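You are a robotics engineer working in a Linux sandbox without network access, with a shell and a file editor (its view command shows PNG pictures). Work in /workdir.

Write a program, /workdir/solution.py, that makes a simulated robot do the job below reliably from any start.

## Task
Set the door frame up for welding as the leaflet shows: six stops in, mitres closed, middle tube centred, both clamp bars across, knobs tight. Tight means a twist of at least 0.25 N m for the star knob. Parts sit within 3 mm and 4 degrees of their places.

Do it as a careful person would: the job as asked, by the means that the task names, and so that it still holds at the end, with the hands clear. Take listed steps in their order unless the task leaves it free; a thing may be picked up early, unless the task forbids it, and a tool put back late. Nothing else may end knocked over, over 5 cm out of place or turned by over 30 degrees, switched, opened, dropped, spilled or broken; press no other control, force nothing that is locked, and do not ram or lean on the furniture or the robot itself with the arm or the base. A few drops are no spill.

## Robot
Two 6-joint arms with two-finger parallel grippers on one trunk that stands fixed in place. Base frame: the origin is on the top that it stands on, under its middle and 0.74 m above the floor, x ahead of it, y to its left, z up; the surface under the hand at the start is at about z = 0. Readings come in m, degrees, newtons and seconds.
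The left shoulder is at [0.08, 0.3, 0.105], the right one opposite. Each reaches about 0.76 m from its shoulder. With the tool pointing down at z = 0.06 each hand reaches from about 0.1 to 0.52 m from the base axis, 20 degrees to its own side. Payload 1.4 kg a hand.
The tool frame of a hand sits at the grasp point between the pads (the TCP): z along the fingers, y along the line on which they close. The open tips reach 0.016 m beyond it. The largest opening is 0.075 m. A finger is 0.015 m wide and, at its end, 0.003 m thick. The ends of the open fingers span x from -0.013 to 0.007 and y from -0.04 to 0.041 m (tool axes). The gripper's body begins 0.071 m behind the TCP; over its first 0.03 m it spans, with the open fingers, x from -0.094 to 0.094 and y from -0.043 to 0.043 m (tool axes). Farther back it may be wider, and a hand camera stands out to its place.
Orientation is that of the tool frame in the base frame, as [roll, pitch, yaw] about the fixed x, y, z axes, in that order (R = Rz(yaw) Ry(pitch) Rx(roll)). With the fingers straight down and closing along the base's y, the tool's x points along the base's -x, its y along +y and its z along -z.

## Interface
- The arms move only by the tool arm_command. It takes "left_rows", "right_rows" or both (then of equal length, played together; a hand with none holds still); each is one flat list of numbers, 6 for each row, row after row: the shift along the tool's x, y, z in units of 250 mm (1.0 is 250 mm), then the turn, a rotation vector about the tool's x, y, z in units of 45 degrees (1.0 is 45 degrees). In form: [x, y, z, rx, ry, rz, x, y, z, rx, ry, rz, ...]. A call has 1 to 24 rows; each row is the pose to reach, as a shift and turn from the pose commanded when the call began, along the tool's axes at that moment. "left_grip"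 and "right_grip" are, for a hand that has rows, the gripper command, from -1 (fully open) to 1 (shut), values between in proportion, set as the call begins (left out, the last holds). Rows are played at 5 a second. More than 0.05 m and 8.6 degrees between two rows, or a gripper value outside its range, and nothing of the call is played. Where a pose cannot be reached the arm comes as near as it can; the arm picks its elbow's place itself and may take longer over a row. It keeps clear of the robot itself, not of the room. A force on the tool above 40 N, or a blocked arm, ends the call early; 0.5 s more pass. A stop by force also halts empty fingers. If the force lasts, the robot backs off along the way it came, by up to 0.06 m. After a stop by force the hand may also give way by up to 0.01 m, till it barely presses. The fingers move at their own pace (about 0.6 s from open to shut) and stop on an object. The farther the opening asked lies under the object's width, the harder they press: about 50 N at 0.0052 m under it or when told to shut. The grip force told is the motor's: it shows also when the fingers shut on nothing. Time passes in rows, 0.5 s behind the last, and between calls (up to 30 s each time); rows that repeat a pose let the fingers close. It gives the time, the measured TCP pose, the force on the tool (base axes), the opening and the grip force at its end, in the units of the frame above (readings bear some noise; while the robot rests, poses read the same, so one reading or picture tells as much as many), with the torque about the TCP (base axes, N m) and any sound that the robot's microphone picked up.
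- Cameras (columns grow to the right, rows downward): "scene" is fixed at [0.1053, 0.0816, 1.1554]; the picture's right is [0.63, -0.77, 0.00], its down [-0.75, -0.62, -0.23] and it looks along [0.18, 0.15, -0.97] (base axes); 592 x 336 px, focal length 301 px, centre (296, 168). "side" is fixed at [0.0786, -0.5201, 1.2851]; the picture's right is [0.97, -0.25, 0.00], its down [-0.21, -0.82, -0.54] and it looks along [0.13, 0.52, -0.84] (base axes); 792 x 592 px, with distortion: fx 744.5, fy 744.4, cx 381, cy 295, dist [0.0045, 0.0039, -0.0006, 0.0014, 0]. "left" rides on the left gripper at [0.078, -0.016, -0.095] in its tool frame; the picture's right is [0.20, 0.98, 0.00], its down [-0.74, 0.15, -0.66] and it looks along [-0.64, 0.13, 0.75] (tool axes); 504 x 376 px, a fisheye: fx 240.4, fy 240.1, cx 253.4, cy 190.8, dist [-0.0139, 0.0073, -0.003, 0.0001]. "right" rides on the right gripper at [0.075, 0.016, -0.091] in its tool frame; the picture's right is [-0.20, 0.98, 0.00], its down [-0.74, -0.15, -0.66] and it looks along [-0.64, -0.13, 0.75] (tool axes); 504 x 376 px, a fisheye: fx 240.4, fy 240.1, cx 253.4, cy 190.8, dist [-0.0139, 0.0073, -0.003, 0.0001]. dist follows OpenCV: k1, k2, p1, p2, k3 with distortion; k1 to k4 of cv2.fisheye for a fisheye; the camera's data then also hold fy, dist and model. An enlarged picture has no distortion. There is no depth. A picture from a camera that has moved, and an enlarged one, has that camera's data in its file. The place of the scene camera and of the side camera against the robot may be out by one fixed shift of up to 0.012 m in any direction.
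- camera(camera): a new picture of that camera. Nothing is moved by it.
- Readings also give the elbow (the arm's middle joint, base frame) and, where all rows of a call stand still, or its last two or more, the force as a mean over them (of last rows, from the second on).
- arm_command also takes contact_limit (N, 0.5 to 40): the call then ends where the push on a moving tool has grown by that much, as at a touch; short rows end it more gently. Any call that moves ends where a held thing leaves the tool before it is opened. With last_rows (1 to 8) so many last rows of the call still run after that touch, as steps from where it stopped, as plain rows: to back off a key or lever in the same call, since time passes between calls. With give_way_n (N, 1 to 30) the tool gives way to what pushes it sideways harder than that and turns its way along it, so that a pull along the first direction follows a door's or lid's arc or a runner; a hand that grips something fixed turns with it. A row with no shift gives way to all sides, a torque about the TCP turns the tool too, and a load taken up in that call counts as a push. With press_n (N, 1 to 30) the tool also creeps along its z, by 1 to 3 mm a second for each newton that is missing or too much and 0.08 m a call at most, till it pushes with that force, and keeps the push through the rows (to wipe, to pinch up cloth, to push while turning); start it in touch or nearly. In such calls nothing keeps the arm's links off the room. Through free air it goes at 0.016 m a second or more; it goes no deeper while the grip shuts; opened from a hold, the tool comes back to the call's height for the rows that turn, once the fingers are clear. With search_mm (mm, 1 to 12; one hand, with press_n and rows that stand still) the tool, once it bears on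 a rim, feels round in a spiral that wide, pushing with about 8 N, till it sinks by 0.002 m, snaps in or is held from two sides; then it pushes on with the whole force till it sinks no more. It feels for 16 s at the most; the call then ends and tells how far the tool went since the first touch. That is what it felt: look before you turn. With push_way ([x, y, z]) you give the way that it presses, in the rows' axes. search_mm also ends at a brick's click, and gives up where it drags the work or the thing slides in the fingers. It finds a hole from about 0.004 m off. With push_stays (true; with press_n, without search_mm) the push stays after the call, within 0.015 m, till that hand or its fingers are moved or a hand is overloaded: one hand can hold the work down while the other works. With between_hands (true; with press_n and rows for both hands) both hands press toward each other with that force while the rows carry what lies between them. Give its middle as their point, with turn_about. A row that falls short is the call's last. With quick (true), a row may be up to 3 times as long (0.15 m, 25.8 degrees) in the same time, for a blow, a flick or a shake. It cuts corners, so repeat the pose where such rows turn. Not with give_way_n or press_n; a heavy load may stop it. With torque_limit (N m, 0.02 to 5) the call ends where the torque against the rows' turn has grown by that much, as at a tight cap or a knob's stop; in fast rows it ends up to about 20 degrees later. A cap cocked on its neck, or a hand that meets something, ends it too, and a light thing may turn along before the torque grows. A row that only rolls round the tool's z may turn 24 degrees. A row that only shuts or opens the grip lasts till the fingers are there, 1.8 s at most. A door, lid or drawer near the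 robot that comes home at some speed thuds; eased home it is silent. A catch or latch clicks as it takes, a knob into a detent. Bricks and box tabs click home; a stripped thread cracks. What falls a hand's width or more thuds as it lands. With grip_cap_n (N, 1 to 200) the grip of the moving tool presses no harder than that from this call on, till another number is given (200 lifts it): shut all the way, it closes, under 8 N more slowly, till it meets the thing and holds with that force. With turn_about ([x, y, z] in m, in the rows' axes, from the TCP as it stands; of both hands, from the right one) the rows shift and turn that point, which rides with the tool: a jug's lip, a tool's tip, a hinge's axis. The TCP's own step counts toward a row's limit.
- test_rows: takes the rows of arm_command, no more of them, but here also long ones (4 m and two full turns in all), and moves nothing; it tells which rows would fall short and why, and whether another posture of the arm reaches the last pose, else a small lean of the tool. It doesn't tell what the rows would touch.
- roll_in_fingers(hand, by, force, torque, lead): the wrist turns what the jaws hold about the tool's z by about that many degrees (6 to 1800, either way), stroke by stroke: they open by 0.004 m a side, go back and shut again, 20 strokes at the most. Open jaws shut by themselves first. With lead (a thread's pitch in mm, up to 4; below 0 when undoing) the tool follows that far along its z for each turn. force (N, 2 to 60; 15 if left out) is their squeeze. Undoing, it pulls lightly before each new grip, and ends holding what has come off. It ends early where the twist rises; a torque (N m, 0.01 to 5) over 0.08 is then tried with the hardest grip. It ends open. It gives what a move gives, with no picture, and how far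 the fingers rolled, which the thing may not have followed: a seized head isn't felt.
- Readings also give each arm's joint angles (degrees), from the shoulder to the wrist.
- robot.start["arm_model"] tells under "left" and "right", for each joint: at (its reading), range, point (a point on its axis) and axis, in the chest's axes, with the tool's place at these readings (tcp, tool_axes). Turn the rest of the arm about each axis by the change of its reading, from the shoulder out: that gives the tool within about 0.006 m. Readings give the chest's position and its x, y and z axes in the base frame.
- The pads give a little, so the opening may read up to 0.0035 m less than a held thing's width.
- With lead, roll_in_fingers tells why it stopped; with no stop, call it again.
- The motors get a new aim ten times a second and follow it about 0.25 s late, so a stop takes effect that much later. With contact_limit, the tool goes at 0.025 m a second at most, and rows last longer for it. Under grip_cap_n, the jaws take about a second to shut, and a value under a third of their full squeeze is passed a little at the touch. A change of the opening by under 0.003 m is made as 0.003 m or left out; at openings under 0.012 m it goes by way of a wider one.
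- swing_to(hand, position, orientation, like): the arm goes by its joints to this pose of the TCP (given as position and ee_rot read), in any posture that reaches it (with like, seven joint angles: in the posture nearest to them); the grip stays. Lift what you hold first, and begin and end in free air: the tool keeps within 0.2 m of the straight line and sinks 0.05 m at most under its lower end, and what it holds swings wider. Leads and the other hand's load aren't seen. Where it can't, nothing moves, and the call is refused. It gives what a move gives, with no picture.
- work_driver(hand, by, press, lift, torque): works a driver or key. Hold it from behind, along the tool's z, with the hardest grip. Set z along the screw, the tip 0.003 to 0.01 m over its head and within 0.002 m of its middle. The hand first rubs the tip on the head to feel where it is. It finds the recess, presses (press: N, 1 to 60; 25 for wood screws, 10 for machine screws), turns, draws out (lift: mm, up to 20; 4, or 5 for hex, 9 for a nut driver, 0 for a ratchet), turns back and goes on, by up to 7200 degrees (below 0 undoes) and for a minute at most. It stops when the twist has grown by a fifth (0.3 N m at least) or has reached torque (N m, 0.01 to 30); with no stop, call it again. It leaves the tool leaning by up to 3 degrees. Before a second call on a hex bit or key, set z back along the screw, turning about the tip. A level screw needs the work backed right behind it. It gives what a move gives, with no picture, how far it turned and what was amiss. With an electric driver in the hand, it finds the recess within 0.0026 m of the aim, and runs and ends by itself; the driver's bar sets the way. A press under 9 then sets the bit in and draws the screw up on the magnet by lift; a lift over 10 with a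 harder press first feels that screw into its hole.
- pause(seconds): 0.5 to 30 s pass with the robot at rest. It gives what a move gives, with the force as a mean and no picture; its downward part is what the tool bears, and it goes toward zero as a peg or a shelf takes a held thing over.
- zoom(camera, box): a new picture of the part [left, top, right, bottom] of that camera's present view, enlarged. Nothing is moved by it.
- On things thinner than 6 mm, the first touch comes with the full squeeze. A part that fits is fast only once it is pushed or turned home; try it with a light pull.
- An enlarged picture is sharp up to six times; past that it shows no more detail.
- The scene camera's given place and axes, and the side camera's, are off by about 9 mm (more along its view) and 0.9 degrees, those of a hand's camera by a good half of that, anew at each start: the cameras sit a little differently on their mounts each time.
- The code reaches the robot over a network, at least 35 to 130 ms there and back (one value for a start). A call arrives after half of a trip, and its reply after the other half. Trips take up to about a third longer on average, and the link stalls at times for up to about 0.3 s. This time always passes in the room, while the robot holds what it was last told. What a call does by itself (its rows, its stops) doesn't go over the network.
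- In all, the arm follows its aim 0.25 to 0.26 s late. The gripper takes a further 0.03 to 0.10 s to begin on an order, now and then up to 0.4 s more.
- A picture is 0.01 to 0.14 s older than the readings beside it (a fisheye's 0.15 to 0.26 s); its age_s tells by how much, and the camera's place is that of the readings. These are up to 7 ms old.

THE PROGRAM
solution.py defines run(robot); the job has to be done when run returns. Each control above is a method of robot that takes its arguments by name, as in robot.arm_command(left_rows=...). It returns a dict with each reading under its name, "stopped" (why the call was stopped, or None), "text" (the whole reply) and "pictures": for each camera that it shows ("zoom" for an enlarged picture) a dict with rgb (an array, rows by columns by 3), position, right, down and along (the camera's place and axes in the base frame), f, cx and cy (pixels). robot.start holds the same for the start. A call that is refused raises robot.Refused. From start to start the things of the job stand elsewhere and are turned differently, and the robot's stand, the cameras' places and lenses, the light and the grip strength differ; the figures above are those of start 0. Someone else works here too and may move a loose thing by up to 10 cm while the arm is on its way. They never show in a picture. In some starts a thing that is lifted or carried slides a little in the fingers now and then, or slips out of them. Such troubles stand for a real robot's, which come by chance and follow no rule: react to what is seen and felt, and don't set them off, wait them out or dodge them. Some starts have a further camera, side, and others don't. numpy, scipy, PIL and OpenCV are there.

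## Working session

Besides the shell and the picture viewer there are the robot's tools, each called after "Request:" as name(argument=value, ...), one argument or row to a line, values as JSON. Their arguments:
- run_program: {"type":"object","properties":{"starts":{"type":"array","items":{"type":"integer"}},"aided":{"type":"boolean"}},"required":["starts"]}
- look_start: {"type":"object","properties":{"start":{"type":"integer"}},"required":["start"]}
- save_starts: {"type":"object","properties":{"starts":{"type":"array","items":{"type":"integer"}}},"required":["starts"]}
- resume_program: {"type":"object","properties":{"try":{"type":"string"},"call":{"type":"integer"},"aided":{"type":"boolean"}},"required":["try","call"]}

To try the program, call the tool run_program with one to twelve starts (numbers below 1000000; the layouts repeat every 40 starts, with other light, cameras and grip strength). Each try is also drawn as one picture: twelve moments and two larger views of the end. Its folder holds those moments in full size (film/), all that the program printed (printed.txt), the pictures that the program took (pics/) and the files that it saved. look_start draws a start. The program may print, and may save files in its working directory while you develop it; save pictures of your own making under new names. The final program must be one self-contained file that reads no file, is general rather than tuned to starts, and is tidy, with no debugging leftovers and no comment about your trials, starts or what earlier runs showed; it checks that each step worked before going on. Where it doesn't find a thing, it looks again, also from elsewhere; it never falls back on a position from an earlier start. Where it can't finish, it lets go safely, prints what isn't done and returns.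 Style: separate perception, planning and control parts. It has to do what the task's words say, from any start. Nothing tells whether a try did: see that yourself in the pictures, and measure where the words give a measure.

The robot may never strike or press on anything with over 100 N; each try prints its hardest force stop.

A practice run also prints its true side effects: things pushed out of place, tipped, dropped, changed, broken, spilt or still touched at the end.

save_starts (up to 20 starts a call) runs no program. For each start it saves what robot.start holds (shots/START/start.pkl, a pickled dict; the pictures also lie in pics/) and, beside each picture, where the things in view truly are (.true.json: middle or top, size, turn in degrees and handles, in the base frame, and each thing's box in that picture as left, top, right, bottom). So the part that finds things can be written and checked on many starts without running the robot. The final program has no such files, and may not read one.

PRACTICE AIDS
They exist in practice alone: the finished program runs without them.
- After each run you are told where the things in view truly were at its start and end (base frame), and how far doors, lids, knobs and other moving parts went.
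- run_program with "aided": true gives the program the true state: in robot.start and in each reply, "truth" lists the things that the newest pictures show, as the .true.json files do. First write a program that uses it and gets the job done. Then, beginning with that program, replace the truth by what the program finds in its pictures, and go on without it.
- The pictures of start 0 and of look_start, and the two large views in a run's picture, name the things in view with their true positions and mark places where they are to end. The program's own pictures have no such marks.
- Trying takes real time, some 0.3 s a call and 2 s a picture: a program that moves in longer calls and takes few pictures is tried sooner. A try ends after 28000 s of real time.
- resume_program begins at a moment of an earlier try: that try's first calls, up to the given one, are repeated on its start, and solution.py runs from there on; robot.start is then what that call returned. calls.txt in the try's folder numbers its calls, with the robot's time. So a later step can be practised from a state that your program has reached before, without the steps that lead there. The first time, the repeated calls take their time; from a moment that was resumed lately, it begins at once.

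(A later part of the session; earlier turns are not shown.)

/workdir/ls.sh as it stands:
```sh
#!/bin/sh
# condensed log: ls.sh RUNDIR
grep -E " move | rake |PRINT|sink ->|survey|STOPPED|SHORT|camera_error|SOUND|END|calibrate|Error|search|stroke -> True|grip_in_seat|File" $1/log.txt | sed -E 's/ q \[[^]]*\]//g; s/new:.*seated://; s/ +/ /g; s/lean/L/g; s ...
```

```bash
cd /workdir; cat src/60_job.py
```

```text
# ======================================================================================
# The job
# ======================================================================================

class DeadEnd(Trouble):
    """A thing is not found, or cannot be taken; only one more try is worth while."""


class Job:
    """Sets the frame up step by step; after each move, good or bad, it looks again and goes on from what it sees."""

    def __init__(self, robot):
        self.robot, self.world, self.camera, self.ready = robot, None, None, False
        self.arms = {hand: Arm(robot, hand) for hand in HANDS}
        self.models = {hand: arm.model for hand, arm in self.arms.items()}

    # ---- getting about

    def surroundings(self, arm):
        return Surroundings(self.world, self.models, arm.hand, arm.load)

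    def travel(self, arm, q):
        """Takes one arm through the air to a posture, with the other one parked."""
        for other in self.arms.values():
            if other is not arm and q is not PARKED:
                self.park(other)
        points = hand_shape(arm.hand, round(arm.width / MM)).skin[::4]
        if arm.load:
            points = np.r_[points, apply(arm.held, arm.load.shape.skin[::2])]
        arm.model.fix = np.eye(4)
        arm.follow(plan_path(self.surroundings(arm), arm.q, q, points))

    def hover_over(self, arm, tool):
        arm.model.fix = np.eye(4)
        q = arm.model.solve(raised(tool, HOVER))
        if not np.isfinite(q).all():
            raise Trouble('a place is out of reach')
        self.travel(arm, q)

    def park(self, arm):
        if not arm.parked:
            self.travel(arm, PARKED)
            arm.anchor()

    # ---- looking

    def get_ready(self):
        """Folds the arms away, finds the plate and what stands round it, and calibrates both arms on the plate."""
        for arm in self.arms.values():
            if not arm.parked:
                arm.anchor()
                arm.follow([TUCKED, np.r_[PARKED[0], TUCKED[1:]], PARKED])
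        view = self.find_plate()
        view.camera = pose(self.camera_error()) @ view.camera
        self.world, self.camera.eye.camera = find_furniture(view), view.camera
        for arm in self.arms.values():
            self.calibrate(arm)
        self.ready = True

    def find_plate(self):
        """Returns the view of a fixed camera that shows the plate."""
        for name in ('scene', 'scene', 'side'):
            if name in self.robot.start['pictures']:
                self.camera = FixedCamera(self.robot, name)
                view = self.camera.overview()
                self.world = find_furniture(view)
                if self.world:
                    return view
        raise DeadEnd('the plate was not found')

    def camera_error(self):
        """How far the plate lies from where the fixed camera puts it, by a hand that sees nearly all its holes."""
        plate = self.world.plate
        arm = min(self.arms.values(), key=lambda arm: norm(arm_foot(arm.hand) - plate.position))
        for q in sorted(calibration_postures(self.surroundings(arm), plate, 0.07, 0), key=lambda q: abs(q[5])):
            self.travel(arm, q)
            view = arm.look(apply(plate.pose, HOLES), 0.08)
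            eye = view.eye
            if match_holes(view, plate.pose, 0.11) >= len(HOLES) - 2:
                return (eye - view.eye) * [1, 1, 0]
        return np.zeros(3)

    def calibrate(self, arm):
        """Fits the arm's model to its camera's views of the plate from many postures."""
        world, sightings = self.world, []
        for attempt in range(3):
            for q in calibration_postures(self.surroundings(arm), world.plate, 0.035, attempt):
                self.travel(arm, q)
                view = arm.look(apply(world.plate.pose, HOLES), 0.015)
                if match_holes(view, world.plate.pose, 0.055) and align_on_plate([view], world, 3 * MM, 1)[1] > 0.4:
                    sightings.append((arm.q, view.camera))
            if len(sightings) >= 7 and calibrate(arm.model, sightings, arm.first_posture) < 1:
                return
        raise Trouble(f'the {arm.hand} hand does not see the plate well enough')

    def survey(self):
        for arm in self.arms.values():
            self.park(arm)
        update_parts(self.camera.overview(), self.world, trunks(self.models), self.camera.close_ups)

    def search(self, kind):
        """Looks over the table with the hands' cameras for a part that the fixed camera does not show."""
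        world = self.world
        table = oblong(*np.sort(world.table, 0)[[0, -1]].T.ravel())     # with corners that lie out of the fixed view
        for arm, posture in [(arm, q) for arm in self.arms.values() for q in search_postures(self.surroundings(arm))]:
            try:
                self.travel(arm, posture)
            except NoWay:
                continue
            flat = TableMap(arm.look(), table, 48)
            others = [arm.fingers, world.plate, *trunks(self.models, arm.hand)]
            found = find_parts(flat, world, kind, 1, others, lambda points: [arm.look(points, 0.02)], 0.52)
            if found:
                world.parts.append(found[0])
                return
        world.sought.add(kind)
        raise DeadEnd(f'a {kind.name} was not found')

    def sight_plate(self, arm, near):
        """Corrects the arm's model by what its camera sees of the plate round a pose."""
        if arm.load:
            arm.load.pose = arm.load_pose
        for radius, shift, swing, searches in ((0.085, 2.5 * MM, 0.5, 1), (0.13, 5 * MM, 1.2, 3)):
            view = arm.look(near[:3, 3] + at_height(ring(radius, 8), 0))
            fix, share = align_on_plate([view], self.world, shift, swing, [arm.fingers], searches)
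            if share > 0.35:
                arm.model.fix = fix @ arm.model.fix
                return
        raise Trouble('the plate does not show')

    def sight_part(self, arm, part):
        """Finds a part under the hand again. One that lies on the table corrects the arm's model."""
        over_plate = self.world.is_over_plate(part)
        if over_plate:
            self.sight_plate(arm, part.pose)
        view = arm.look(part.corners, 0.02)
        found, share = fit_under_hand(part, view, [arm.fingers, *self.world.bodies(part)], over_plate)
        if share < 0.4:
            self.world.dismiss(part)
            raise Trouble(f'a {part.kind.name} is not where it was seen')
        seen = Part(part.kind, found)
        shift = pose(np.r_[(part.core - seen.core)[:2], part.bottom - seen.bottom] * (not part.perched))
        change = as_step(inverse(part.pose) @ shift @ found)
        arm.model.fix, part.pose = shift @ arm.model.fix, shift @ found
        if norm(change[:3]) > 6 * MM or norm(change[3:]) > 0.2:
            raise Trouble(f'a {part.kind.name} lies otherwise than it seemed')

    def sight_load(self, arm):
        """Finds how the held part sits in the fingers, where it may have slid."""
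        part = arm.load
        part.pose = arm.load_pose
        view = arm.look(part.corners, 0.012)
        near, far = (fit_any_way(part, [view], [slide, 0.8 * MM, slide, 0.5, swing, 0.5], [arm.fingers],
                                 arm.tool[:3, :3], searches=3) for slide, swing in ((2.5 * MM, 2), (6 * MM, 8)))
        found, share = far if far[1] > near[1] + 0.05 else near
        if share < 0.35 or found[:3, 1] @ part.pose[:3, 1] < 0.5:
            raise Trouble(f'the {part.kind.name} does not show in the fingers as it should')
        part.pose, arm.held = found, inverse(arm.tool) @ found

    # ---- picking up and putting down

    def come_down(self, arm, tool, slack):
        for height in (0.022, 0):
            arm.move_to(raised(tool, height))
            arm.settle(raised(tool, height), shift=slack, height=1.5 * MM + height, lean=1.2, spin=1, rounds=8)

    def pick_up(self, arm, hold):
        """Looks at a part from the hover, comes down round it and grips it."""
        part = hold.site.part
        twin = inverse(part.pose) @ hold.at
        arm.set_opening(hold.opening, rows=1)
        self.hover_over(arm, hold.tool)
        self.sight_part(arm, part)
        part.pose = part.pose @ twin
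        self.come_down(arm, part.pose @ hold.grasp, (hold.opening - hold.width) / 8)
        arm.grip(part, hold)

    def put_down(self, arm, hold):
        """Sets the load down on the table from the hover. A finger that is under it is drawn out."""
        part, finger_under = arm.load, abs(hold.tool[2, 1]) > 0.7
        with contextlib.suppress(Trouble):
            self.sight_load(arm)
        arm.carry_to(raised(hold.at, 0.01))
        arm.settle_load(raised(hold.at, 0.01), shift=3 * MM, height=2 * MM, lean=1.2, spin=2, rounds=3)
        arm.carry_to(raised(hold.at, -4 * MM - BRINK_ROOM * finger_under), 3 * MM, free=False)
        arm.release(hold.opening, hold.at)
        if part.on_edge:
            self.world.parts.remove(part)       # it tips, and has to be found anew
        if finger_under:
            arm.move_to(arm.tool @ pose(-0.03 * Z), 6 * MM, free=False)

    def carry(self, start, goal):
        """Takes a part to the table or into a seat; if that fails, back to where it came from."""
        arm = self.arms[start.hand]
        self.pick_up(arm, start)
        try:
            arm.rise()
            self.hover_over(arm, goal.tool)
            if goal.site.seat:
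                self.lower_into(arm, goal)
            else:
                self.put_down(arm, goal)
        except Trouble:
            self.world.failures.append((goal.hand, goal.tool))
            if arm.holding:
                retreat = plan_retreat(self.world, self.models, start)
                self.hover_over(arm, retreat.tool)
                self.put_down(arm, retreat)
            raise

    def rake(self, rake):
        """Pulls a part along the table with the shut fingers."""
        arm, shift = self.arms[rake.hand], (rake.end - rake.start)[:3, 3]
        arm.set_opening(0)
        self.hover_over(arm, rake.start)
        if unhidden(rake.part, [arm.look()], [arm.fingers]) > 0.6:
            self.sight_part(arm, rake.part)
        self.come_down(arm, rake.start, 2 * MM)
        arm.move_to(rake.end, 6 * MM, free=False)
        arm.move_to(pose(4 * MM * (Z - unit(shift))) @ rake.end, free=False)
        self.world.parts.remove(rake.part)

    # ---- seating

    def guide(self, arm, at, slack):
        """Settles the load at a pose over the plate by sight."""
        spin = np.degrees(0.4 * arm.load.kind.leeway / arm.load.shape.reach)
        arm.settle_load(at, shift=slack, height=1.2 * MM, spin=spin, sight=lambda: self.sight_plate(arm, at))

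    def sink(self, arm, seat):
        """Lowers the load into a seat stage by stage. Tells whether it got down, or landed on something."""
        kind = arm.load.kind
        for index, stage in enumerate(kind.stages):
            at = seat @ pose(stage)
            arm.carry_to(at, 4 * MM, free=index == 0)
            if index and arm.load_pose[2, 3] - max(at[2, 3], seat[2, 3]) > {STOP: 8, KNOB: 6}.get(kind, 3.2) * MM:
                return False
            if index == 0 or kind.slack < 4 * MM:
                self.guide(arm, at, kind.slack if index else 0.5 * MM)
        return True

    def lower_into(self, arm, hold):
        """Brings the load from the hover into its seat, trying a little to the sides if it lands on something."""
        kind, seat = arm.load.kind, between_neighbours(self.world, arm.load, hold.at)
        for x, y in ((0, 0), (0, 0), (1.2, 0), (-1.2, 0), (0, 1.2), (0, -1.2), (2.4, 0), (-2.4, 0)):
            self.sight_load(arm)
            if (abs(as_step(arm.held @ hold.grasp)) > [0.015, 1, 0.007, 1, 0.2, 1]).any():
                raise Trouble(f'a {kind.name} has slid too far in the fingers')
            self.sight_plate(arm, hold.at)
            if self.sink(arm, seat @ pose([x * MM, y * MM, 0])):
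                return
            arm.carry_to(raised(hold.at, HOVER))
        self.world.note_jam(kind)
        raise Trouble(f'a {kind.name} does not go into its place')

    def grip_in_seat(self, start, goal):
        """Grips a part that lies about in its seat; the shutting fingers set it right sideways."""
        arm, part = self.arms[start.hand], start.site.part
        arm.set_opening(start.opening, rows=1)
        self.hover_over(arm, start.tool)
        self.sight_plate(arm, goal.at)
        self.come_down(arm, start.tool, (start.opening - start.width) / 8)
        part.pose = goal.at @ pose((inverse(goal.at) @ start.at)[0, 3] * X)
        arm.settle(part.pose @ start.grasp, shift=0.8 * MM, height=1.5 * MM, spin=0.3,
                   sight=lambda: self.sight_plate(arm, goal.at))
        arm.grip(part, start)

    def press_home(self, arm, hold):
        """Pushes a part that has been let go with one of the open fingers, so that it lines up on its stops."""
        tool, way = arm.tool, (hold.opening - hold.width) / 2 + hold.site.kind.press
        arm.move_to(pose(way * hold.at[:3, 1]) @ tool, 3 * MM, free=False)
        arm.move_to(tool)

    def stroke(self, arm, axis, tool):
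        """Turns the knob on by one stroke from a tool pose. Tells whether it is tight."""
        while True:
            try:
                arm.circle(axis, tool, KNOB_STROKE, free=False, torque_limit=0.55)
                stopped = False
            except Stopped:
                stopped = True
            if stopped or arm.twist > 0.3:
                arm.circle(axis, tool, arm.angle_about(axis, tool) + KNOB_PROBE, free=False)
                if arm.twist > 0.5:
                    return True
            if not stopped or arm.angle_about(axis, tool) > KNOB_STROKE - KNOB_PROBE:
                return False

    def screw_on(self, arm, hold):
        """Winds the held knob down its stud, stroke by stroke, until it is tight. Returns the last stroke's angle."""
        knob, tool = arm.load, raised(hold.at @ inverse(arm.held), 5 * MM * (not arm.load.seat))
        knob.seat = hold.site.seat
        for _ in range(28):
            if self.stroke(arm, hold.at, tool):
                self.world.tight.add(knob.seat)
                return arm.angle_about(hold.at, tool)
            arm.release(KNOB_OPENING, hold.at)
            tool = hold.tool
            arm.circle(hold.at, tool, 0, step=7)
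            arm.settle(tool, shift=1.5 * MM, height=1.5 * MM, lean=1, spin=3, rounds=4)
            arm.grip(knob, hold)
        knob.seat = None
        raise Trouble('a knob does not get tight')

    def move(self, start, goal):
        """Takes a part from one place to the next, or sets it right where it is."""
        arm, part, seat = self.arms[start.hand], start.site.part, goal.site.seat
        step = as_step(inverse(start.tool) @ goal.tool)
        self.world.in_the_way.discard(part)
        if seat and part.kind is KNOB and part.seat:
            goal.site.part = part
            self.grip_in_seat(goal, goal)
        elif seat and (part.seat or part.kind is KNOB) and norm(step[:3]) < 7 * MM and norm(step[3:]) < 0.12:
            self.grip_in_seat(start, goal)
            self.guide(arm, goal.at @ pose(part.kind.stages[-1]), part.kind.slack)
        else:
            part.seat = None
            self.carry(start, goal)
        if seat:
            turned = self.screw_on(arm, goal) if part.kind is KNOB else 0
            arm.release(goal.opening, goal.at @ turn(Z, -turned))
            part.seat = seat
            self.world.settings[part.kind, seat] += 1
            if part.kind.press:
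                self.press_home(arm, goal)

    # ---- the whole

    def let_go(self):
        """Sets down what a hand still holds, opens it and lifts it clear."""
        for arm in self.arms.values():
            if arm.parked:
                continue
            with contextlib.suppress(Trouble):
                if arm.holding:
                    for _ in range(int(Body(arm.load.shape, arm.load_pose).bottom / 0.006) + 1):
                        aim = raised(arm.tool, -0.009)
                        arm.move_to(aim, free=False)
                        if arm.tool[2, 3] - aim[2, 3] > 0.006:
                            break
            with contextlib.suppress(Trouble):
                if arm.holding:
                    arm.release(arm.width + 0.014, arm.load_pose)
                elif arm.load:
                    self.world.parts.remove(arm.load)
                arm.load = None
                arm.rise()

    def step(self):
        """Looks, and does the next thing. Tells whether there was one."""
        if not self.ready:
            self.get_ready()
        self.survey()
        world, action = self.world, plan_next(self.world, self.models)
        if isinstance(action, Kind):
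            self.search(action)
        elif action:
            hand, tool = (action.hand, action.start) if isinstance(action, Rake) else (action[0].hand, action[0].tool)
            world.failures.append((hand, tool))
            if isinstance(action, Rake):
                self.rake(action)
            else:
                self.move(*action)
            world.failures.pop()
            self.arms[hand].rise()
        elif world.due:
            for part in world.loose(world.due):
                world.dismiss(part, doubts=2)
            raise DeadEnd(f'no hand can bring a {world.due.name} to its place')
        return bool(action)

    def work(self):
        """Goes on step by step until nothing is left to do, or the same thing has gone wrong too often."""
        troubles = collections.Counter()
        for _ in range(120):
            try:
                if not self.step():
                    break
            except Exception as trouble:    # whatever has gone wrong, the hands must let go safely
                print(f'Looking again: {trouble}.')
                self.let_go()
                troubles[str(trouble)] += 1
                if troubles[str(trouble)] >= (2 if isinstance(trouble, DeadEnd) else 8):
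                    break
        for arm in self.arms.values() if self.world else ():
            with contextlib.suppress(Trouble):
                self.park(arm)


def what_is_left(world):
    """What is not done, in words."""
    left = []
    for kind, _ in STEPS:
        left += [f'no {kind.name} at {name}' for name in world.open_seats(kind)]
        for part in world.of_kind(kind):
            if part.seat and kind is KNOB and part.seat not in world.tight:
                left.append(f'the knob on {part.seat} is not tight')
            elif part.seat and kind is not KNOB and (part.askew or world.misfit(part) > 3 * MM):
                left.append(f'the {kind.name} at {part.seat} is out of place')
    return left


def run(robot):
    job = Job(robot)
    job.work()
    left = what_is_left(job.world) if job.ready else ['the whole job']
    print('Not done: ' + '; '.join(left) + '.' if left else 'The door frame is set up.')
```

```bash
cd /workdir; cat src/40_plan.py
```

```text
# ======================================================================================
# Planning
# ======================================================================================

HOVER = 0.045           # a hand looks from this far over its work, and comes and goes straight up and down
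LINK_RADIUS = 0.045
ROBOT_BERTH = 0.04      # an arm may refuse to come nearer than this to the robot's own body
WIGGLE = np.array([0.3, 0, 0, 0.3, 0.3, 0])     # degrees that the joints swing to and fro as they settle
BRINK_ROOM = 4 * MM     # room that is planned under a part to be set on an edge, for the lower finger
RELAY_COST = 4          # of putting a part down on the way, against a cost of 1 for an awkward grasp


class NoWay(Trouble):
    """An arm cannot get to a posture."""


class Surroundings:
    """What one arm has to keep clear of while the other is parked."""

    def __init__(self, world, models, hand, without=None):
        self.model, self.robot = models[hand], [POLE, *trunks(models, hand)]
        self.bodies = [*world.bodies(without), *trunks(models, hand)]

    def room_for(self, points, limit=0.02):
        return np.minimum(clearance(points, self.bodies, limit), points[..., 2])

    def room_for_links(self, q):
        return clearance(self.model.links(q), self.bodies, 0.02 + LINK_RADIUS).min(-1) - LINK_RADIUS

    def room_from_robot(self, q, points):
        """How far the links and points that ride with the tool stay from the robot's own body."""
        links = clearance(self.model.links(q), self.robot, ROBOT_BERTH + LINK_RADIUS).min(-1) - LINK_RADIUS
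        return np.minimum(clearance(apply(self.model.tool(q), points), self.robot, ROBOT_BERTH).min(-1), links)

    def permits_work(self, q, points):
        """Whether the robot lets the arm come down to the first of some postures and go through them all."""
        if self.room_from_robot(q, points).min() > 0.99 * ROBOT_BERTH:
            return True
        tucked = np.r_[min(q[0, 0], 30), TUCKED[1:]]
        high = self.model.solve(raised(self.model.tool(q[0]), HOVER))
        return self.model.permits([tucked, high if joint_room(high) > 0 else q[0], *q, q[-1] + WIGGLE, q[-1] - WIGGLE])


def hand_margin(points):
    """The room that points of the hand need: little at the fingertips, more farther up."""
    return np.interp(points[:, 2], [-0.07, 0.005], [4 * MM, 1.2 * MM])


def straight(model, start, end, step):
    """Joint angles that take the tool from one pose to another in steps of a given length."""
    move = as_step(inverse(start) @ end)
    count = int(max(norm(move[:3]), 0.1 * norm(move[3:])) / step) + 1
    path = model.solve(np.array([start @ small_move(move * (i + 1) / count) for i in range(count)]))
    if not np.isfinite(path).all():
        raise Trouble('a place is out of reach')
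    return path


# ---- ways through the air

def path_room(around, path, points):
    """The room that the arm and points riding with its tool have along a path: from all things, and from the robot."""
    samples = [path[:1]]
    for start, end in zip(path, path[1:]):
        count = int(abs((end - start) * [1, 1, 1, 0.6, 0.6, 0.4]).max() / 2) + 1
        samples.append(np.linspace(start, end, count + 1)[1:])
    q = np.concatenate(samples)
    room = np.minimum(around.room_for(apply(around.model.tool(q), points)).min(1), around.room_for_links(q))
    return room, around.room_from_robot(q, points)


def ways_between(model, start, goal):
    """Paths between two postures: first low ones, then with the arm raised and drawn in, then roundabout ones."""
    def way_out(q, lift, tuck):
        lifted = model.solve(raised(model.tool(q), lift))
        lifted = lifted if joint_room(lifted) > 0 else q
        return [q, lifted, lifted + tuck * (TUCKED - lifted) * [0, 1, 1, 1, 1, 0]]

    for lift, tuck in ((0, 0), (0.025, 0), (0.05, 0), (0, 0.3), (0.05, 0.3), (0, 0.6), (0.05, 0.6), (0, 1), (0.08, 1)):
        yield np.array(way_out(start, lift, tuck) + way_out(goal, lift, tuck)[::-1])
    rng = np.random.default_rng(0)
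    for _ in range(150):
        first, last = way_out(start, 0.03, 0)[:2], way_out(goal, 0.03, 0)[1::-1]
        via = first[1] + rng.uniform(size=6) * (last[0] - first[1]) + rng.normal(size=6) * [15, 12, 15, 12, 15, 20]
        if joint_room(via) > 2:
            yield np.array([*first, via, *last])


def plan_path(around, start, goal, points):
    """The first way between two postures that keeps well clear, or else the roomiest."""
    best, found = 2 * MM, None
    for path in ways_between(around.model, start, goal):
        room, berth = path_room(around, path, points)
        room = np.minimum(room, berth / 2)
        clear = room.min() >= min(0.018, room[0] - MM, room[-1] - MM) and (room[4:-4] > 0.01).all()
        if (clear or room[2:].min() > best) and (berth.min() > 0.99 * ROBOT_BERTH or around.model.permits(path[1:])):
            best, found = room[2:].min(), path[1:]
            if clear:
                break
    if found is None:
        raise NoWay('no free way for the arm')
    return found


def calibration_postures(around, plate, room, seed, count=10):
    """Postures with some room, as unlike each other as can be, from which the hand's camera sees the plate."""
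    model = around.model
    q = np.random.default_rng(seed).uniform([-40, 0, 40, 35, 62, -100], [70, 55, 110, 84, 118, 100], (6000, 6))
    tools = model.tool(q)
    cameras = tools @ model.mount @ turn(X, 15)
    aims = plate.position - cameras[:, :3, 3]
    good = ((abs(tools[:, 2, 3] - 0.16) < 0.04) & (abs(tools[:, 0, 3] - 0.33) < 0.13)
            & (angle_between(tools[:, :3, 2], -Z) < 35) & (angle_between(aims, cameras[:, :3, 2]) < 24))
    good[good] = around.room_for(apply(tools[good], hand_shape(model.hand, 75).corners), room).min(1) >= room
    q = q[good & (norm(aims) <= max(0.27, np.sort(norm(aims[good]))[:26].max()))]
    chosen = [0]
    for _ in range(count - 1):
        chosen.append(norm((q[:, None] - q[chosen]) / [1, 1, 1, 1, 0.7, 2]).min(1).argmax())
    return sorted(q[chosen], key=lambda posture: posture[5])


def search_postures(around):
    """Postures with ample room, in arcs from near to far, from which the hand's camera covers the table."""
    near = [[azimuth, shoulder, 92 - shoulder, 86, 90, 0] for shoulder, way in ((-25, 1), (10, -1), (32, 1))
            for azimuth in range(-90, 121, 30)[::way]]
    far = [[azimuth, 40, 35, 86, 90, 90 * way] for way in (-1, 1) for azimuth in range(-80, 61, 20)[::way]]
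    q = np.array(near + far, float)
    points = apply(around.model.tool(q), hand_shape(around.model.hand, 75).skin[::4])
    return q[around.room_for(points, 0.025).min(1) >= 0.025]


# ---- grasps, and ways of a part to its seat

def failure_cost(failures, hand, tools):
    """What tool poses cost for being like those that came to nothing."""
    def likeness(failed):
        steps = as_step((inverse(failed) @ tools).reshape(-1, 4, 4)).reshape(*tools.shape[:-2], 6)
        return np.maximum(1 - norm(steps / np.repeat([0.04, 0.7], 3)), 0)

    return 2 * sum(likeness(failed) for name, failed in failures if name == hand)


class Hold:
    """How one hand holds a part that lies at a pose: the tool in the part's frame, and how far to open."""

    def __init__(self, site, key, gap):
        side, twin, grasp = self.key = key
        self.site, self.hand, self.at = site, list(HANDS)[side], site.poses[twin]
        self.grasp, self.width = site.kind.grasps[grasp], site.kind.widths[grasp]
        self.opening = self.width + gap

    @property
    def tool(self):
        return self.at @ self.grasp


class Site:
    """A pose of a part with the cost of each hand, twin and grasp there.

    Costs are first rough, and are made exact only for the holds that a plan wants.
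    """
    GAPS = ((16 * MM, 0), (11 * MM, 0.3), (7 * MM, 0.9))     # the jaws' spare opening and its cost

    def __init__(self, world, models, kind, at, part=None, seat=None):
        self.models, self.kind, self.part, self.seat, self.failures = models, kind, part, seat, world.failures
        self.poses, self.holds = at @ kind.twins, {}
        self.around = {hand: Surroundings(world, models, hand, part) for hand in HANDS}
        self.costs = np.array([self._rough_costs(hand) for hand in HANDS]) + norm(at[:3, 3] - world.plate.position) / 2

    def _tools(self, spin):
        return self.poses[:, None] @ turn(Z, -spin) @ self.kind.grasps

    def _rough_costs(self, hand):
        """Costs by lean, reach and the room of the hand's corners."""
        stroke, tools = self.kind.stroke if self.seat else 0, self._tools(0)
        lean = angle_between(tools[..., :3, 2], -Z)
        corners = hand_shape(hand, round(self.kind.widths.min() / MM) + 7).corners
        good = lean < (21 if stroke else 62)
        good[good] = (tools[good][:, 2, :3] @ corners.T + tools[good][:, 2, 3:] > hand_margin(corners)).all(1)
        room = np.full(lean.shape, 90.0)
        for height, spin in [(0, 0), (HOVER, 0)] + [(0, spin) for spin in range(stroke, 0, -32)]:
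            q = self.models[hand].solve(raised(self._tools(spin)[good], height))
            room[good] = np.minimum(room[good], joint_room(q, 6 if height else 14))
            good &= room > 2.5
        if good.any() and (self.part or self.seat):
            good[good] = (self.around[hand].room_for(apply(tools[good], corners), 5 * MM) > hand_margin(corners)).all(1)
        costs = (lean / (25 if self.seat else 35)) ** 2 + np.maximum(1 - room / 12, 0) ** 2
        return np.where(good, costs + failure_cost(self.failures, hand, tools), np.inf)

    def best_hold(self, side, grasp, tolerance=0):
        """The cheapest hold with a hand and grasp, or None if a closer look adds over a tolerance to its cost."""
        key = side, self.costs[side, :, grasp].argmin(), grasp
        if key not in self.holds:
            self.holds[key], extra = self._look_closer(key)
            self.costs[key] += extra
            if extra > tolerance:
                return None
        return self.holds[key]

    def least_cost(self):
        """The cost of its best hold, if one of the few that seem best will do."""
        for _ in range(8):
            side, _, grasp = np.unravel_index(self.costs.argmin(), self.costs.shape)
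            if self.costs.min() == np.inf or self.best_hold(side, grasp):
                return self.costs.min()
        return min((self.costs[key] for key in self.holds), default=np.inf)

    def _look_closer(self, key):
        """The hold with the widest opening that has room all the way down, and what it costs on top."""
        for gap, cost in self.GAPS:
            hold = Hold(self, key, gap)
            tools, around = raised(hold.tool, np.array([HOVER, 0.025, 0.012, 0])), self.around[hold.hand]
            q, skin = around.model.solve(tools), hand_shape(hold.hand, round(hold.opening / MM)).skin
            if around.room_for_links(q).min() < 0:
                break
            spare = (around.room_for(apply(tools, skin), 8 * MM) - hand_margin(skin)).min()
            if spare > 0 and Body(self.kind.shape, hold.at).distance(apply(hold.tool, skin), 3 * MM).min() > 2 * MM:
                if not around.permits_work(q, skin[::3]):
                    break
                closeness = max(0.99 - around.room_from_robot(q, skin[::3]).min() / ROBOT_BERTH, 0)
                return hold, cost + max(0.6 - spare / (4 * MM), 0) + 3 * closeness
        return None, np.inf


def free_poses(world, models, kind, part, rests):
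    """Poses on bare table where a part may be put down: the roomiest in each patch of the table."""
    spots = at_height(lattice(np.arange(0.12, 0.52, 0.02), np.arange(-0.7, 0.71, 0.02)), 0)
    spots = spots[[world.room_on_table(spot) > kind.shape.reach + 0.05 for spot in spots]]
    spots = spots[norm(spots - POLE.position) > 0.17]
    bodies = [*world.bodies(part), *(model.trunk() for model in models.values())]
    line = np.linspace(-X, X, 9) * (kind.patch[0] - kind.patch[1]) / 2 + 4 * MM * Z
    patches = np.unique((spots[:, :2] / [0.13, 0.17]).round(), axis=0, return_inverse=True)[1].ravel()
    found = []
    for rest in rests:
        upright = rest[2, 2] > 0.9
        for yaw in np.arange(0, 360 / len(kind.twins) if upright else 360, 30):
            places = pose(spots) @ turn(Z, yaw)
            room = clearance(apply(places, line), bodies, 0.07).min(1) - kind.patch[1] / 2
            for patch in np.unique(patches[room > 0.025]):
                found.append(places[np.argmax(room * (patches == patch))] @ rest)
    return found


def cheapest_move(kind, starts, goals, relays):
    """The first move of the cheapest way from a start to a goal, with up to three stops on the table.

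    Returns the holds for picking up and for putting down, or None.
    """
    ends, sites = [*goals, *relays], [*goals, *relays, *starts]
    costs = np.array([site.costs.min(1) for site in sites]) + kind.costs / 2
    for attempt in range(1500):
        onward = np.r_[np.zeros(len(goals)), np.full(len(relays), np.inf)]
        for _ in range(4):
            putting = costs[:len(ends)] + onward[:, None, None]
            total = (costs + putting.min(0)).reshape(len(sites), -1)
            onward[len(goals):] = total[len(goals):len(ends)].min(1) + RELAY_COST
        here = len(ends) + total[len(ends):].min(1).argmin()
        if total[here].min() == np.inf:
            return None
        holds = []
        while here >= len(goals) and len(holds) < 8:
            side, grasp = divmod(total[here].argmin(), len(kind.grasps))
            there = putting[:, side, grasp].argmin()
            for index in (here, there):
                holds.append(sites[index].best_hold(side, grasp, attempt / 150))
                costs[index] = sites[index].costs.min(1) + kind.costs / 2
            here = there
        if all(holds):
            return holds[:2], total[len(ends):].min()
    return None


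def plan_move(world, models, parts, seats):
    """The next move that brings one of some parts of a kind to, or nearer to, one of the seats."""
    kind = parts[0].kind
    starts = [Site(world, models, kind, part.pose, part=part) for part in parts]
    own = parts[0] if len(parts) == 1 else None
    goals = [Site(world, models, kind, world.plate.pose @ at, own, name) for name, at in seats.items()]
    found = cheapest_move(kind, starts, goals, [])
    if found is None or found[1] > RELAY_COST + 1:
        rests = [rest for rest, _ in kind.rests[:1 + (found is None)]]
        relays = [Site(world, models, kind, at) for at in free_poses(world, models, kind, own, rests)]
        found = cheapest_move(kind, starts, goals, relays) or found
    return found and found[0]


def plan_clearing(world, models, part, hold=None, rests=None):
    """A move that takes a part to bare table; with a hold, in that hold."""
    kind, start = part.kind, hold.site if hold else Site(world, models, part.kind, part.pose, part=part)
    if hold:
        start.costs[:], start.costs[hold.key] = np.inf, 0
    rests = rests or [rest for rest, _ in kind.rests]
    goals = [Site(world, models, kind, at) for at in free_poses(world, models, kind, None, rests)]
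    found = goals and cheapest_move(kind, [start], goals, [])
    return found and found[0]


def plan_tipping(world, models, part):
    """A move that sets an overturned part on an edge, from which it tips on, or else down in a handier place."""
    if part.kind.long:
        rolled = 90 * np.sign(part.pose[2, 1])
        brinks = [raised(resting(part.shape, turn(X, rolled + tilt)), BRINK_ROOM) for tilt in (-58, 58)]
    else:
        brinks = [resting(part.shape, turn(Y, 100) @ turn(Z, 30))]
    return plan_clearing(world, models, part, rests=brinks) or plan_clearing(world, models, part)


def plan_retreat(world, models, hold):
    """Where a part goes that cannot go where it was meant to: back, or to bare table if it was perched."""
    move = Part(hold.site.kind, hold.at).perched and plan_clearing(world, models, hold.site.part, hold)
    return move[1] if move else hold


def between_neighbours(world, part, seat):
    """A tube's seat, shifted along the tube to where it has most room from the other tubes."""
    shifts = np.linspace(-MM, MM, 21) * (part.kind.colour == 'steel')
    tubes = [other for other in world.parts if other.seat and other.kind.colour == 'steel' and other is not part]
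    seats = seat @ pose(np.outer(shifts, X))
    room = clearance(apply(seats @ pose(part.kind.stages[-2]), part.shape.skin), tubes, 4 * MM).min(1)
    return seats[np.argmax(room - 0.1 * abs(shifts))]


# ---- raking parts that no hand can grasp where they lie

Rake = collections.namedtuple('Rake', 'hand part start end')


def rake_tools(part, face):
    """Poses of shut fingers behind a part, their tips just over the ground; the best for pushing come first."""
    lean, aside, roll = lattice((10, 20, 28, 35, 42, 49, 55), (0, -30, 30, -60, 60, -90, 90), range(-180, 180, 30)).T
    order = np.argsort(lean / 40 + abs(aside) / 45 + 2 * abs(abs(roll) - 90) / 90)
    tilts = (turn(Z, aside) @ turn(Y, lean) @ turn(Z, roll - aside) @ TOOL_DOWN)[order]
    frame = pose(at_height(part.position[:2], part.bottom)) @ turn(Z, face)
    rear, _, height = (apply(inverse(frame), part.corners) * [-1, 1, 1]).max(0)
    x, y, z = np.moveaxis(apply(tilts, finger_shape(0).skin), -1, 0)
    up = 3 * MM - z.min(1)
    front, tip = (np.where(z + up[:, None] < top, x, -1).max(1) for top in (height + 3 * MM, 6 * MM))
    touching = (z + up[:, None] < height + 3 * MM) & (x > front[:, None] - 3 * MM)
    shifts = np.c_[-rear - 7 * MM - front, -(y * touching).sum(1) / touching.sum(1), up]
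    return (frame @ pose(shifts) @ tilts)[front - tip < 1.5 * height]


def rake_outcomes(world, models, part):
    """The free ways to push a part, each with the cost of grasping it afterwards or its distance from the arms."""
    kind, others = part.kind, world.bodies(part)
    feet = np.array([arm_foot(hand) for hand in HANDS])
    if kind.long:
        ways = lattice(heading(part.pose[:3, 0]) + np.arange(0, 360, 90), (-25, 0, 25))
    else:
        ways = lattice(range(0, 360, 15), [0])
    for (face, aside), length in itertools.product(ways, (0.03, 0.06, 0.09)):
        way = turn(Z, face + aside)[:3, 0]
        sweep = pose(np.linspace(0 * way, length * way, 9) + 2 * MM * Z) @ part.pose
        room = clearance(apply(sweep, part.shape.skin), [*others, *trunks(models)]).min(1)
        if room.min() >= min(1.5 * MM, room[0]) and world.room_on_table(sweep[-1, :3, 3]) > kind.shape.reach:
            cost = Site(world, models, kind, pose(length * way) @ part.pose, part=part).least_cost()
            cost = min(cost, 8 + 20 * abs(norm(feet - sweep[-1, :3, 3]) - 0.3).min())
            endwise = abs(part.pose[:3, 0] @ way) > 0.8 and kind.long
            yield cost + abs(aside) / 50 + 2 * endwise + 1 - room[-1] / 0.02, part, face, (length + 0.01) * way


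def plan_rake(world, models, parts):
    """The rake with the best outcome for one of some parts."""
    outcomes = [outcome for part in parts for outcome in rake_outcomes(world, models, part)]
    for _, part, face, shift in sorted(outcomes, key=lambda outcome: outcome[0]):
        starts = rake_tools(part, face)
        tools = pose(np.r_[[HOVER * Z], np.linspace(0 * shift, shift, 5), [shift + HOVER * Z]]) @ starts[:, None]
        candidates = []
        for hand in HANDS:
            around, shape = Surroundings(world, models, hand, part), hand_shape(hand, 0)
            q = around.model.solve(tools)
            good = (joint_room(q, 8).min(1) > 3) & (failure_cost(world.failures, hand, starts) < 3)
            for points in (shape.corners, shape.skin[::3]):
                if good.any():
                    good[good] = (around.room_for(apply(tools[good], points), 5 * MM) > hand_margin(points)).all((1, 2))
            candidates += [(index, hand, around, q[index]) for index in np.flatnonzero(good)]
        for index, hand, around, q in sorted(candidates, key=lambda candidate: candidate[:2])[:40]:
            if around.room_for_links(q).min() > 0 and around.permits_work(q, hand_shape(hand, 0).skin[::3]):
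                return Rake(hand, part, starts[index], tools[index, -2])
    return None


# ---- the next thing to do

def wants_work(world, part):
    """Whether a seated part needs a hand again; once it is built over, only if it is nearly out of bounds."""
    if part.kind is KNOB:
        return part.seat not in world.tight
    settings, later = world.settings[part.kind, part.seat], KINDS[KINDS.index(part.kind) + 1]
    leeway = part.kind.leeway + 0.4 * MM * max(settings - 2, 0) if world.open_seats(later) else np.inf
    astray = part in world.in_the_way or world.misfit(part) > min(leeway, 2.4 * MM)
    return astray and not world.tight and settings < 10


def choices(world, models):
    """What could be done next, the most urgent first: moves, rakes, or a kind of which a part has to be found."""
    due = world.due
    for part in filter(world.is_over_plate, world.loose()):
        if part.kind is due:
            yield plan_move(world, models, [part], world.open_seats(due))
        yield plan_clearing(world, models, part)
    for kind, seats in STEPS:
        needed_now = kind is due and not world.loose(due)
        if len(world.of_kind(kind)) < len(seats) and (needed_now or kind not in world.sought):
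            yield kind
    for kind, seats in STEPS:
        for part in world.of_kind(kind):
            if part.seat and wants_work(world, part):
                yield plan_move(world, models, [part], {part.seat: seats[part.seat]})
        if kind is due:
            yield plan_move(world, models, world.loose(due), world.open_seats(due))
            yield from (plan_tipping(world, models, part) for part in world.loose(due) if part.overturned)
            yield plan_rake(world, models, world.loose(due))
            for part in world.loose():
                if part.kind is not due and clearance(part.corners, world.loose(due), 0.08).min() < 0.08:
                    yield plan_clearing(world, models, part)
            return


def plan_next(world, models):
    """The most urgent thing that can be done, or None."""
    return next(filter(None, choices(world, models)), None)
```

```bash
cd /workdir; cat dev/rl.py; cat tmp/ts.py; ./ls.sh runs/056_start147 200 | grep -n -B12 -A14 "no hand"
```

```text
exec(open('/workdir/dev/tplan.py').read().split('if __name__')[0])
import json,time,os
def pic(run,f):
    d=json.load(open(f'/workdir/runs/{run}/pics/{f}.json'));d['rgb']=cv2.imread(f'/workdir/runs/{run}/pics/{f}.png')[:,:,::-1].copy();return d
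def names(run): return sorted((os.path.basename(f)[:-5] for f in glob.glob(f'/workdir/runs/{run}/pics/*.json') if 'true' not in f),key=lambda n:int(n.split('_')[0]))
def first_overview(run):
    N=names(run);i=[k for k,n in enumerate(N) if n.endswith('scene') and not n.startswith('000')][0]
    return View(stitch(pic(run,N[i]),[pic(run,n) for n in N[i+1:i+10]],3))
_KINDS={k.name:k for k,_ in STEPS}
def load_ck(run,call):
    st=pickle.load(open(f'/workdir/runs/{run}/ck_{call}.pkl','rb'));w=World(st['furn']['plate']);w.table=st['table']
    for n,shape in (('rack',RACK),('leaflet',LEAFLET),('wall',WALL)):
        if st['furn'][n] is not None: setattr(w,n,Body(shape,st['furn'][n]))
    for name,d in st['parts']: w.parts.append(Part(_KINDS[name],d['pose'])); vars(w.parts[-1]).update(d)
    vars(w).update(st['more']); w.settings.update({(_KINDS[k], n): v for (k, n), v in st['settings'].items()})
    ms={}
    for h,(a,m,load) in st['arms'].items(): ms[h]=ArmModel(h,None,functools.partial(oracle,ms,h)); vars(ms[h]).update(m)
    return w,ms,st
def overview_before(run,call,camera):
    N=names(run);C=[l.split() for l in open(f'/workdir/runs/{run}/calls.txt')];C=[c for c in C if c and c[0].isdigit() and c[3] in('camera','zoom')]
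    N=[n for n in N if not n.startswith('000')];M={int(c[0]):n for c,n in zip(C,N)}
    k=max(c for c,n in M.items() if n.endswith('scene') and c<=call)
    return View(stitch(pic(run,M[k]),[pic(run,M[k+i]) for i in range(1,10)],3),camera),M
exec(open('/workdir/dev/rl.py').read())
np.set_printoptions(linewidth=200,suppress=True,precision=1)
for a in sys.argv[1:]:
    run,call=a.split(':');call=int(call)
    w,ms,st=load_ck(run,call);v,M=overview_before(run,call,st['scene'])
    k=max(c for c,n in M.items() if n.endswith('scene') and c<=call)
    views=[View(pic(run,M[c]),st['scene']) for c in range(k+10,call+1) if c in M]
    first=[True]
    def enlarge(P):
        ok=[u for u in views if u.shows(u.pixels(P)).any()]
        return [View(u.picture|dict(rgb=u.rgb),st['scene']) for u in ok] or [v]
    t0=time.process_time()
    update_parts(v,w,trunks(ms),enlarge)
    print(a,'cpu %.1f'%(time.process_time()-t0),len(w.parts),[(p.kind.name,p.seat,p.askew,(p.position*1e3).round().tolist(),round(heading(p.pose[:3,0])),round(angle_between(p.pose[:3,2],Z))) for p in w.parts if w.is_over_plate(p) and (not p.seat or p.askew)],'covered',[p.kind.name[0] for p in w.parts if w.is_covered(p)])
    act=plan_next(w,ms)
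    print('    ',act if not isinstance(act,list) else [(h.hand,h.site.kind.name,h.site.seat,(h.at[:3,3]*1e3).round()) for h in act],what_is_left(w))
29- 576 441 rake left long tube [553. 634. 18.] [474. 572. 18.]
30- 611 472 survey -> n=15 lon(53.1 0.3 -0.1|0.4)
31- 611 472 move left long tube  [471. 563. 10.] L 10 ==> left long tube row 1 at [301. 254. 34.] L 10
32- 679 520 sink -> True
33- 696 540 survey -> n=15 lon(53.0 0.3 -0.1|0.4) lon(-53.4 -3.0 0.1|3.0)
34- 696 540 move left long tube  [300. 251. 34.] L 0 ==> left long tube row 1 at [301. 254. 34.] L 0
35- 696 540 grip_in_seat 
36- 764 600 survey -> n=15 lon(53.1 0.3 -0.1|0.4) lon(-53.4 -0.3 0.0|0.7)
37- 764 600 move left short tube  [176. 549. 10.] L 0 ==> left short tube column F at [353. 152. 34.] L 0
38- 821 650 sink -> True
39- 834 667 survey -> n=15 lon(53.1 0.3 -0.0|0.4) sho(0.9 -102.2 -0.2|1.1) lon(-53.4 -0.5 0.0|0.7)
40- 834 667 planned, search refused/ok [0, 0] cpu 4
41: 834 667 PRINT Looking again: no hand can bring a short tube to its place.
42- 834 683 survey -> n=15 lon(53.1 0.3 -0.0|0.4) sho(1.0 -102.2 -0.2|1.2) lon(-53.4 -0.6 0.0|0.8)
43- 834 683 move left short tube  [292. 516. 10.] L 10 ==> left short tube column A at [355. 355. 34.] L 10
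44- 888 718 sink -> True
45- 899 735 survey -> n=15 lon(53.1 0.2 -0.0|0.3) sho(1.0 -102.2 -0.2|1.1) lon(-53.4 -0.9 0.0|1.0) sho(-0.3 100.7 -0.1|1.1)
46- 899 735 move left middle tube  [330. 681. 10.] L 0 ==> left middle tube the middle at [354. 253. 34.] L 0
47- 952 774 sink -> True
48- 965 791 survey -> n=15 lon(53.0 0.2 -0.0|0.3) sho(1.0 -102.2 -0.2|1.1) mid(-0.5 -0.1 0.6|0.6) lon(-53.4 -1.0 0.0|1.1) sho(-0.3 100.7 -0.1|1.2)
49- 965 807 planned, search refused/ok [3, 13] cpu 2
50- 965 807 move right clamp bar  [ 498. -106. 6.] L 10 ==> right clamp bar  [160. 140. 6.] L 10
51- 1023 843 survey -> n=15 lon(53.0 0.2 -0.0|0.3) sho(1.0 -102.2 -0.1|1.1) mid(-0.5 -0.1 0.6|0.6) lon(-53.4 -0.9 0.0|1.1) sho(-0.3 100.7 -0.1|1.2)
52- 1023 843 move left clamp bar  [160. 139. 6.] L 0 ==> left clamp bar the left stud at [354. 303. 50.] L 0
53- 1086 890 sink -> True
54- 1098 907 survey -> n=15 lon(53.0 0.2 -0.0|0.2) sho(0.9 -102.2 -0.2|1.1) mid(-0.5 -0.1 0.6|0.7) cla(-0.2 50.8 -0.7|1.4) lon(-53.3 -1.0 -0.0|1.1) sho(-0.4 100.6 -0.1|1.2)
55- 1098 923 planned, search refused/ok [3, 13] cpu 2
```

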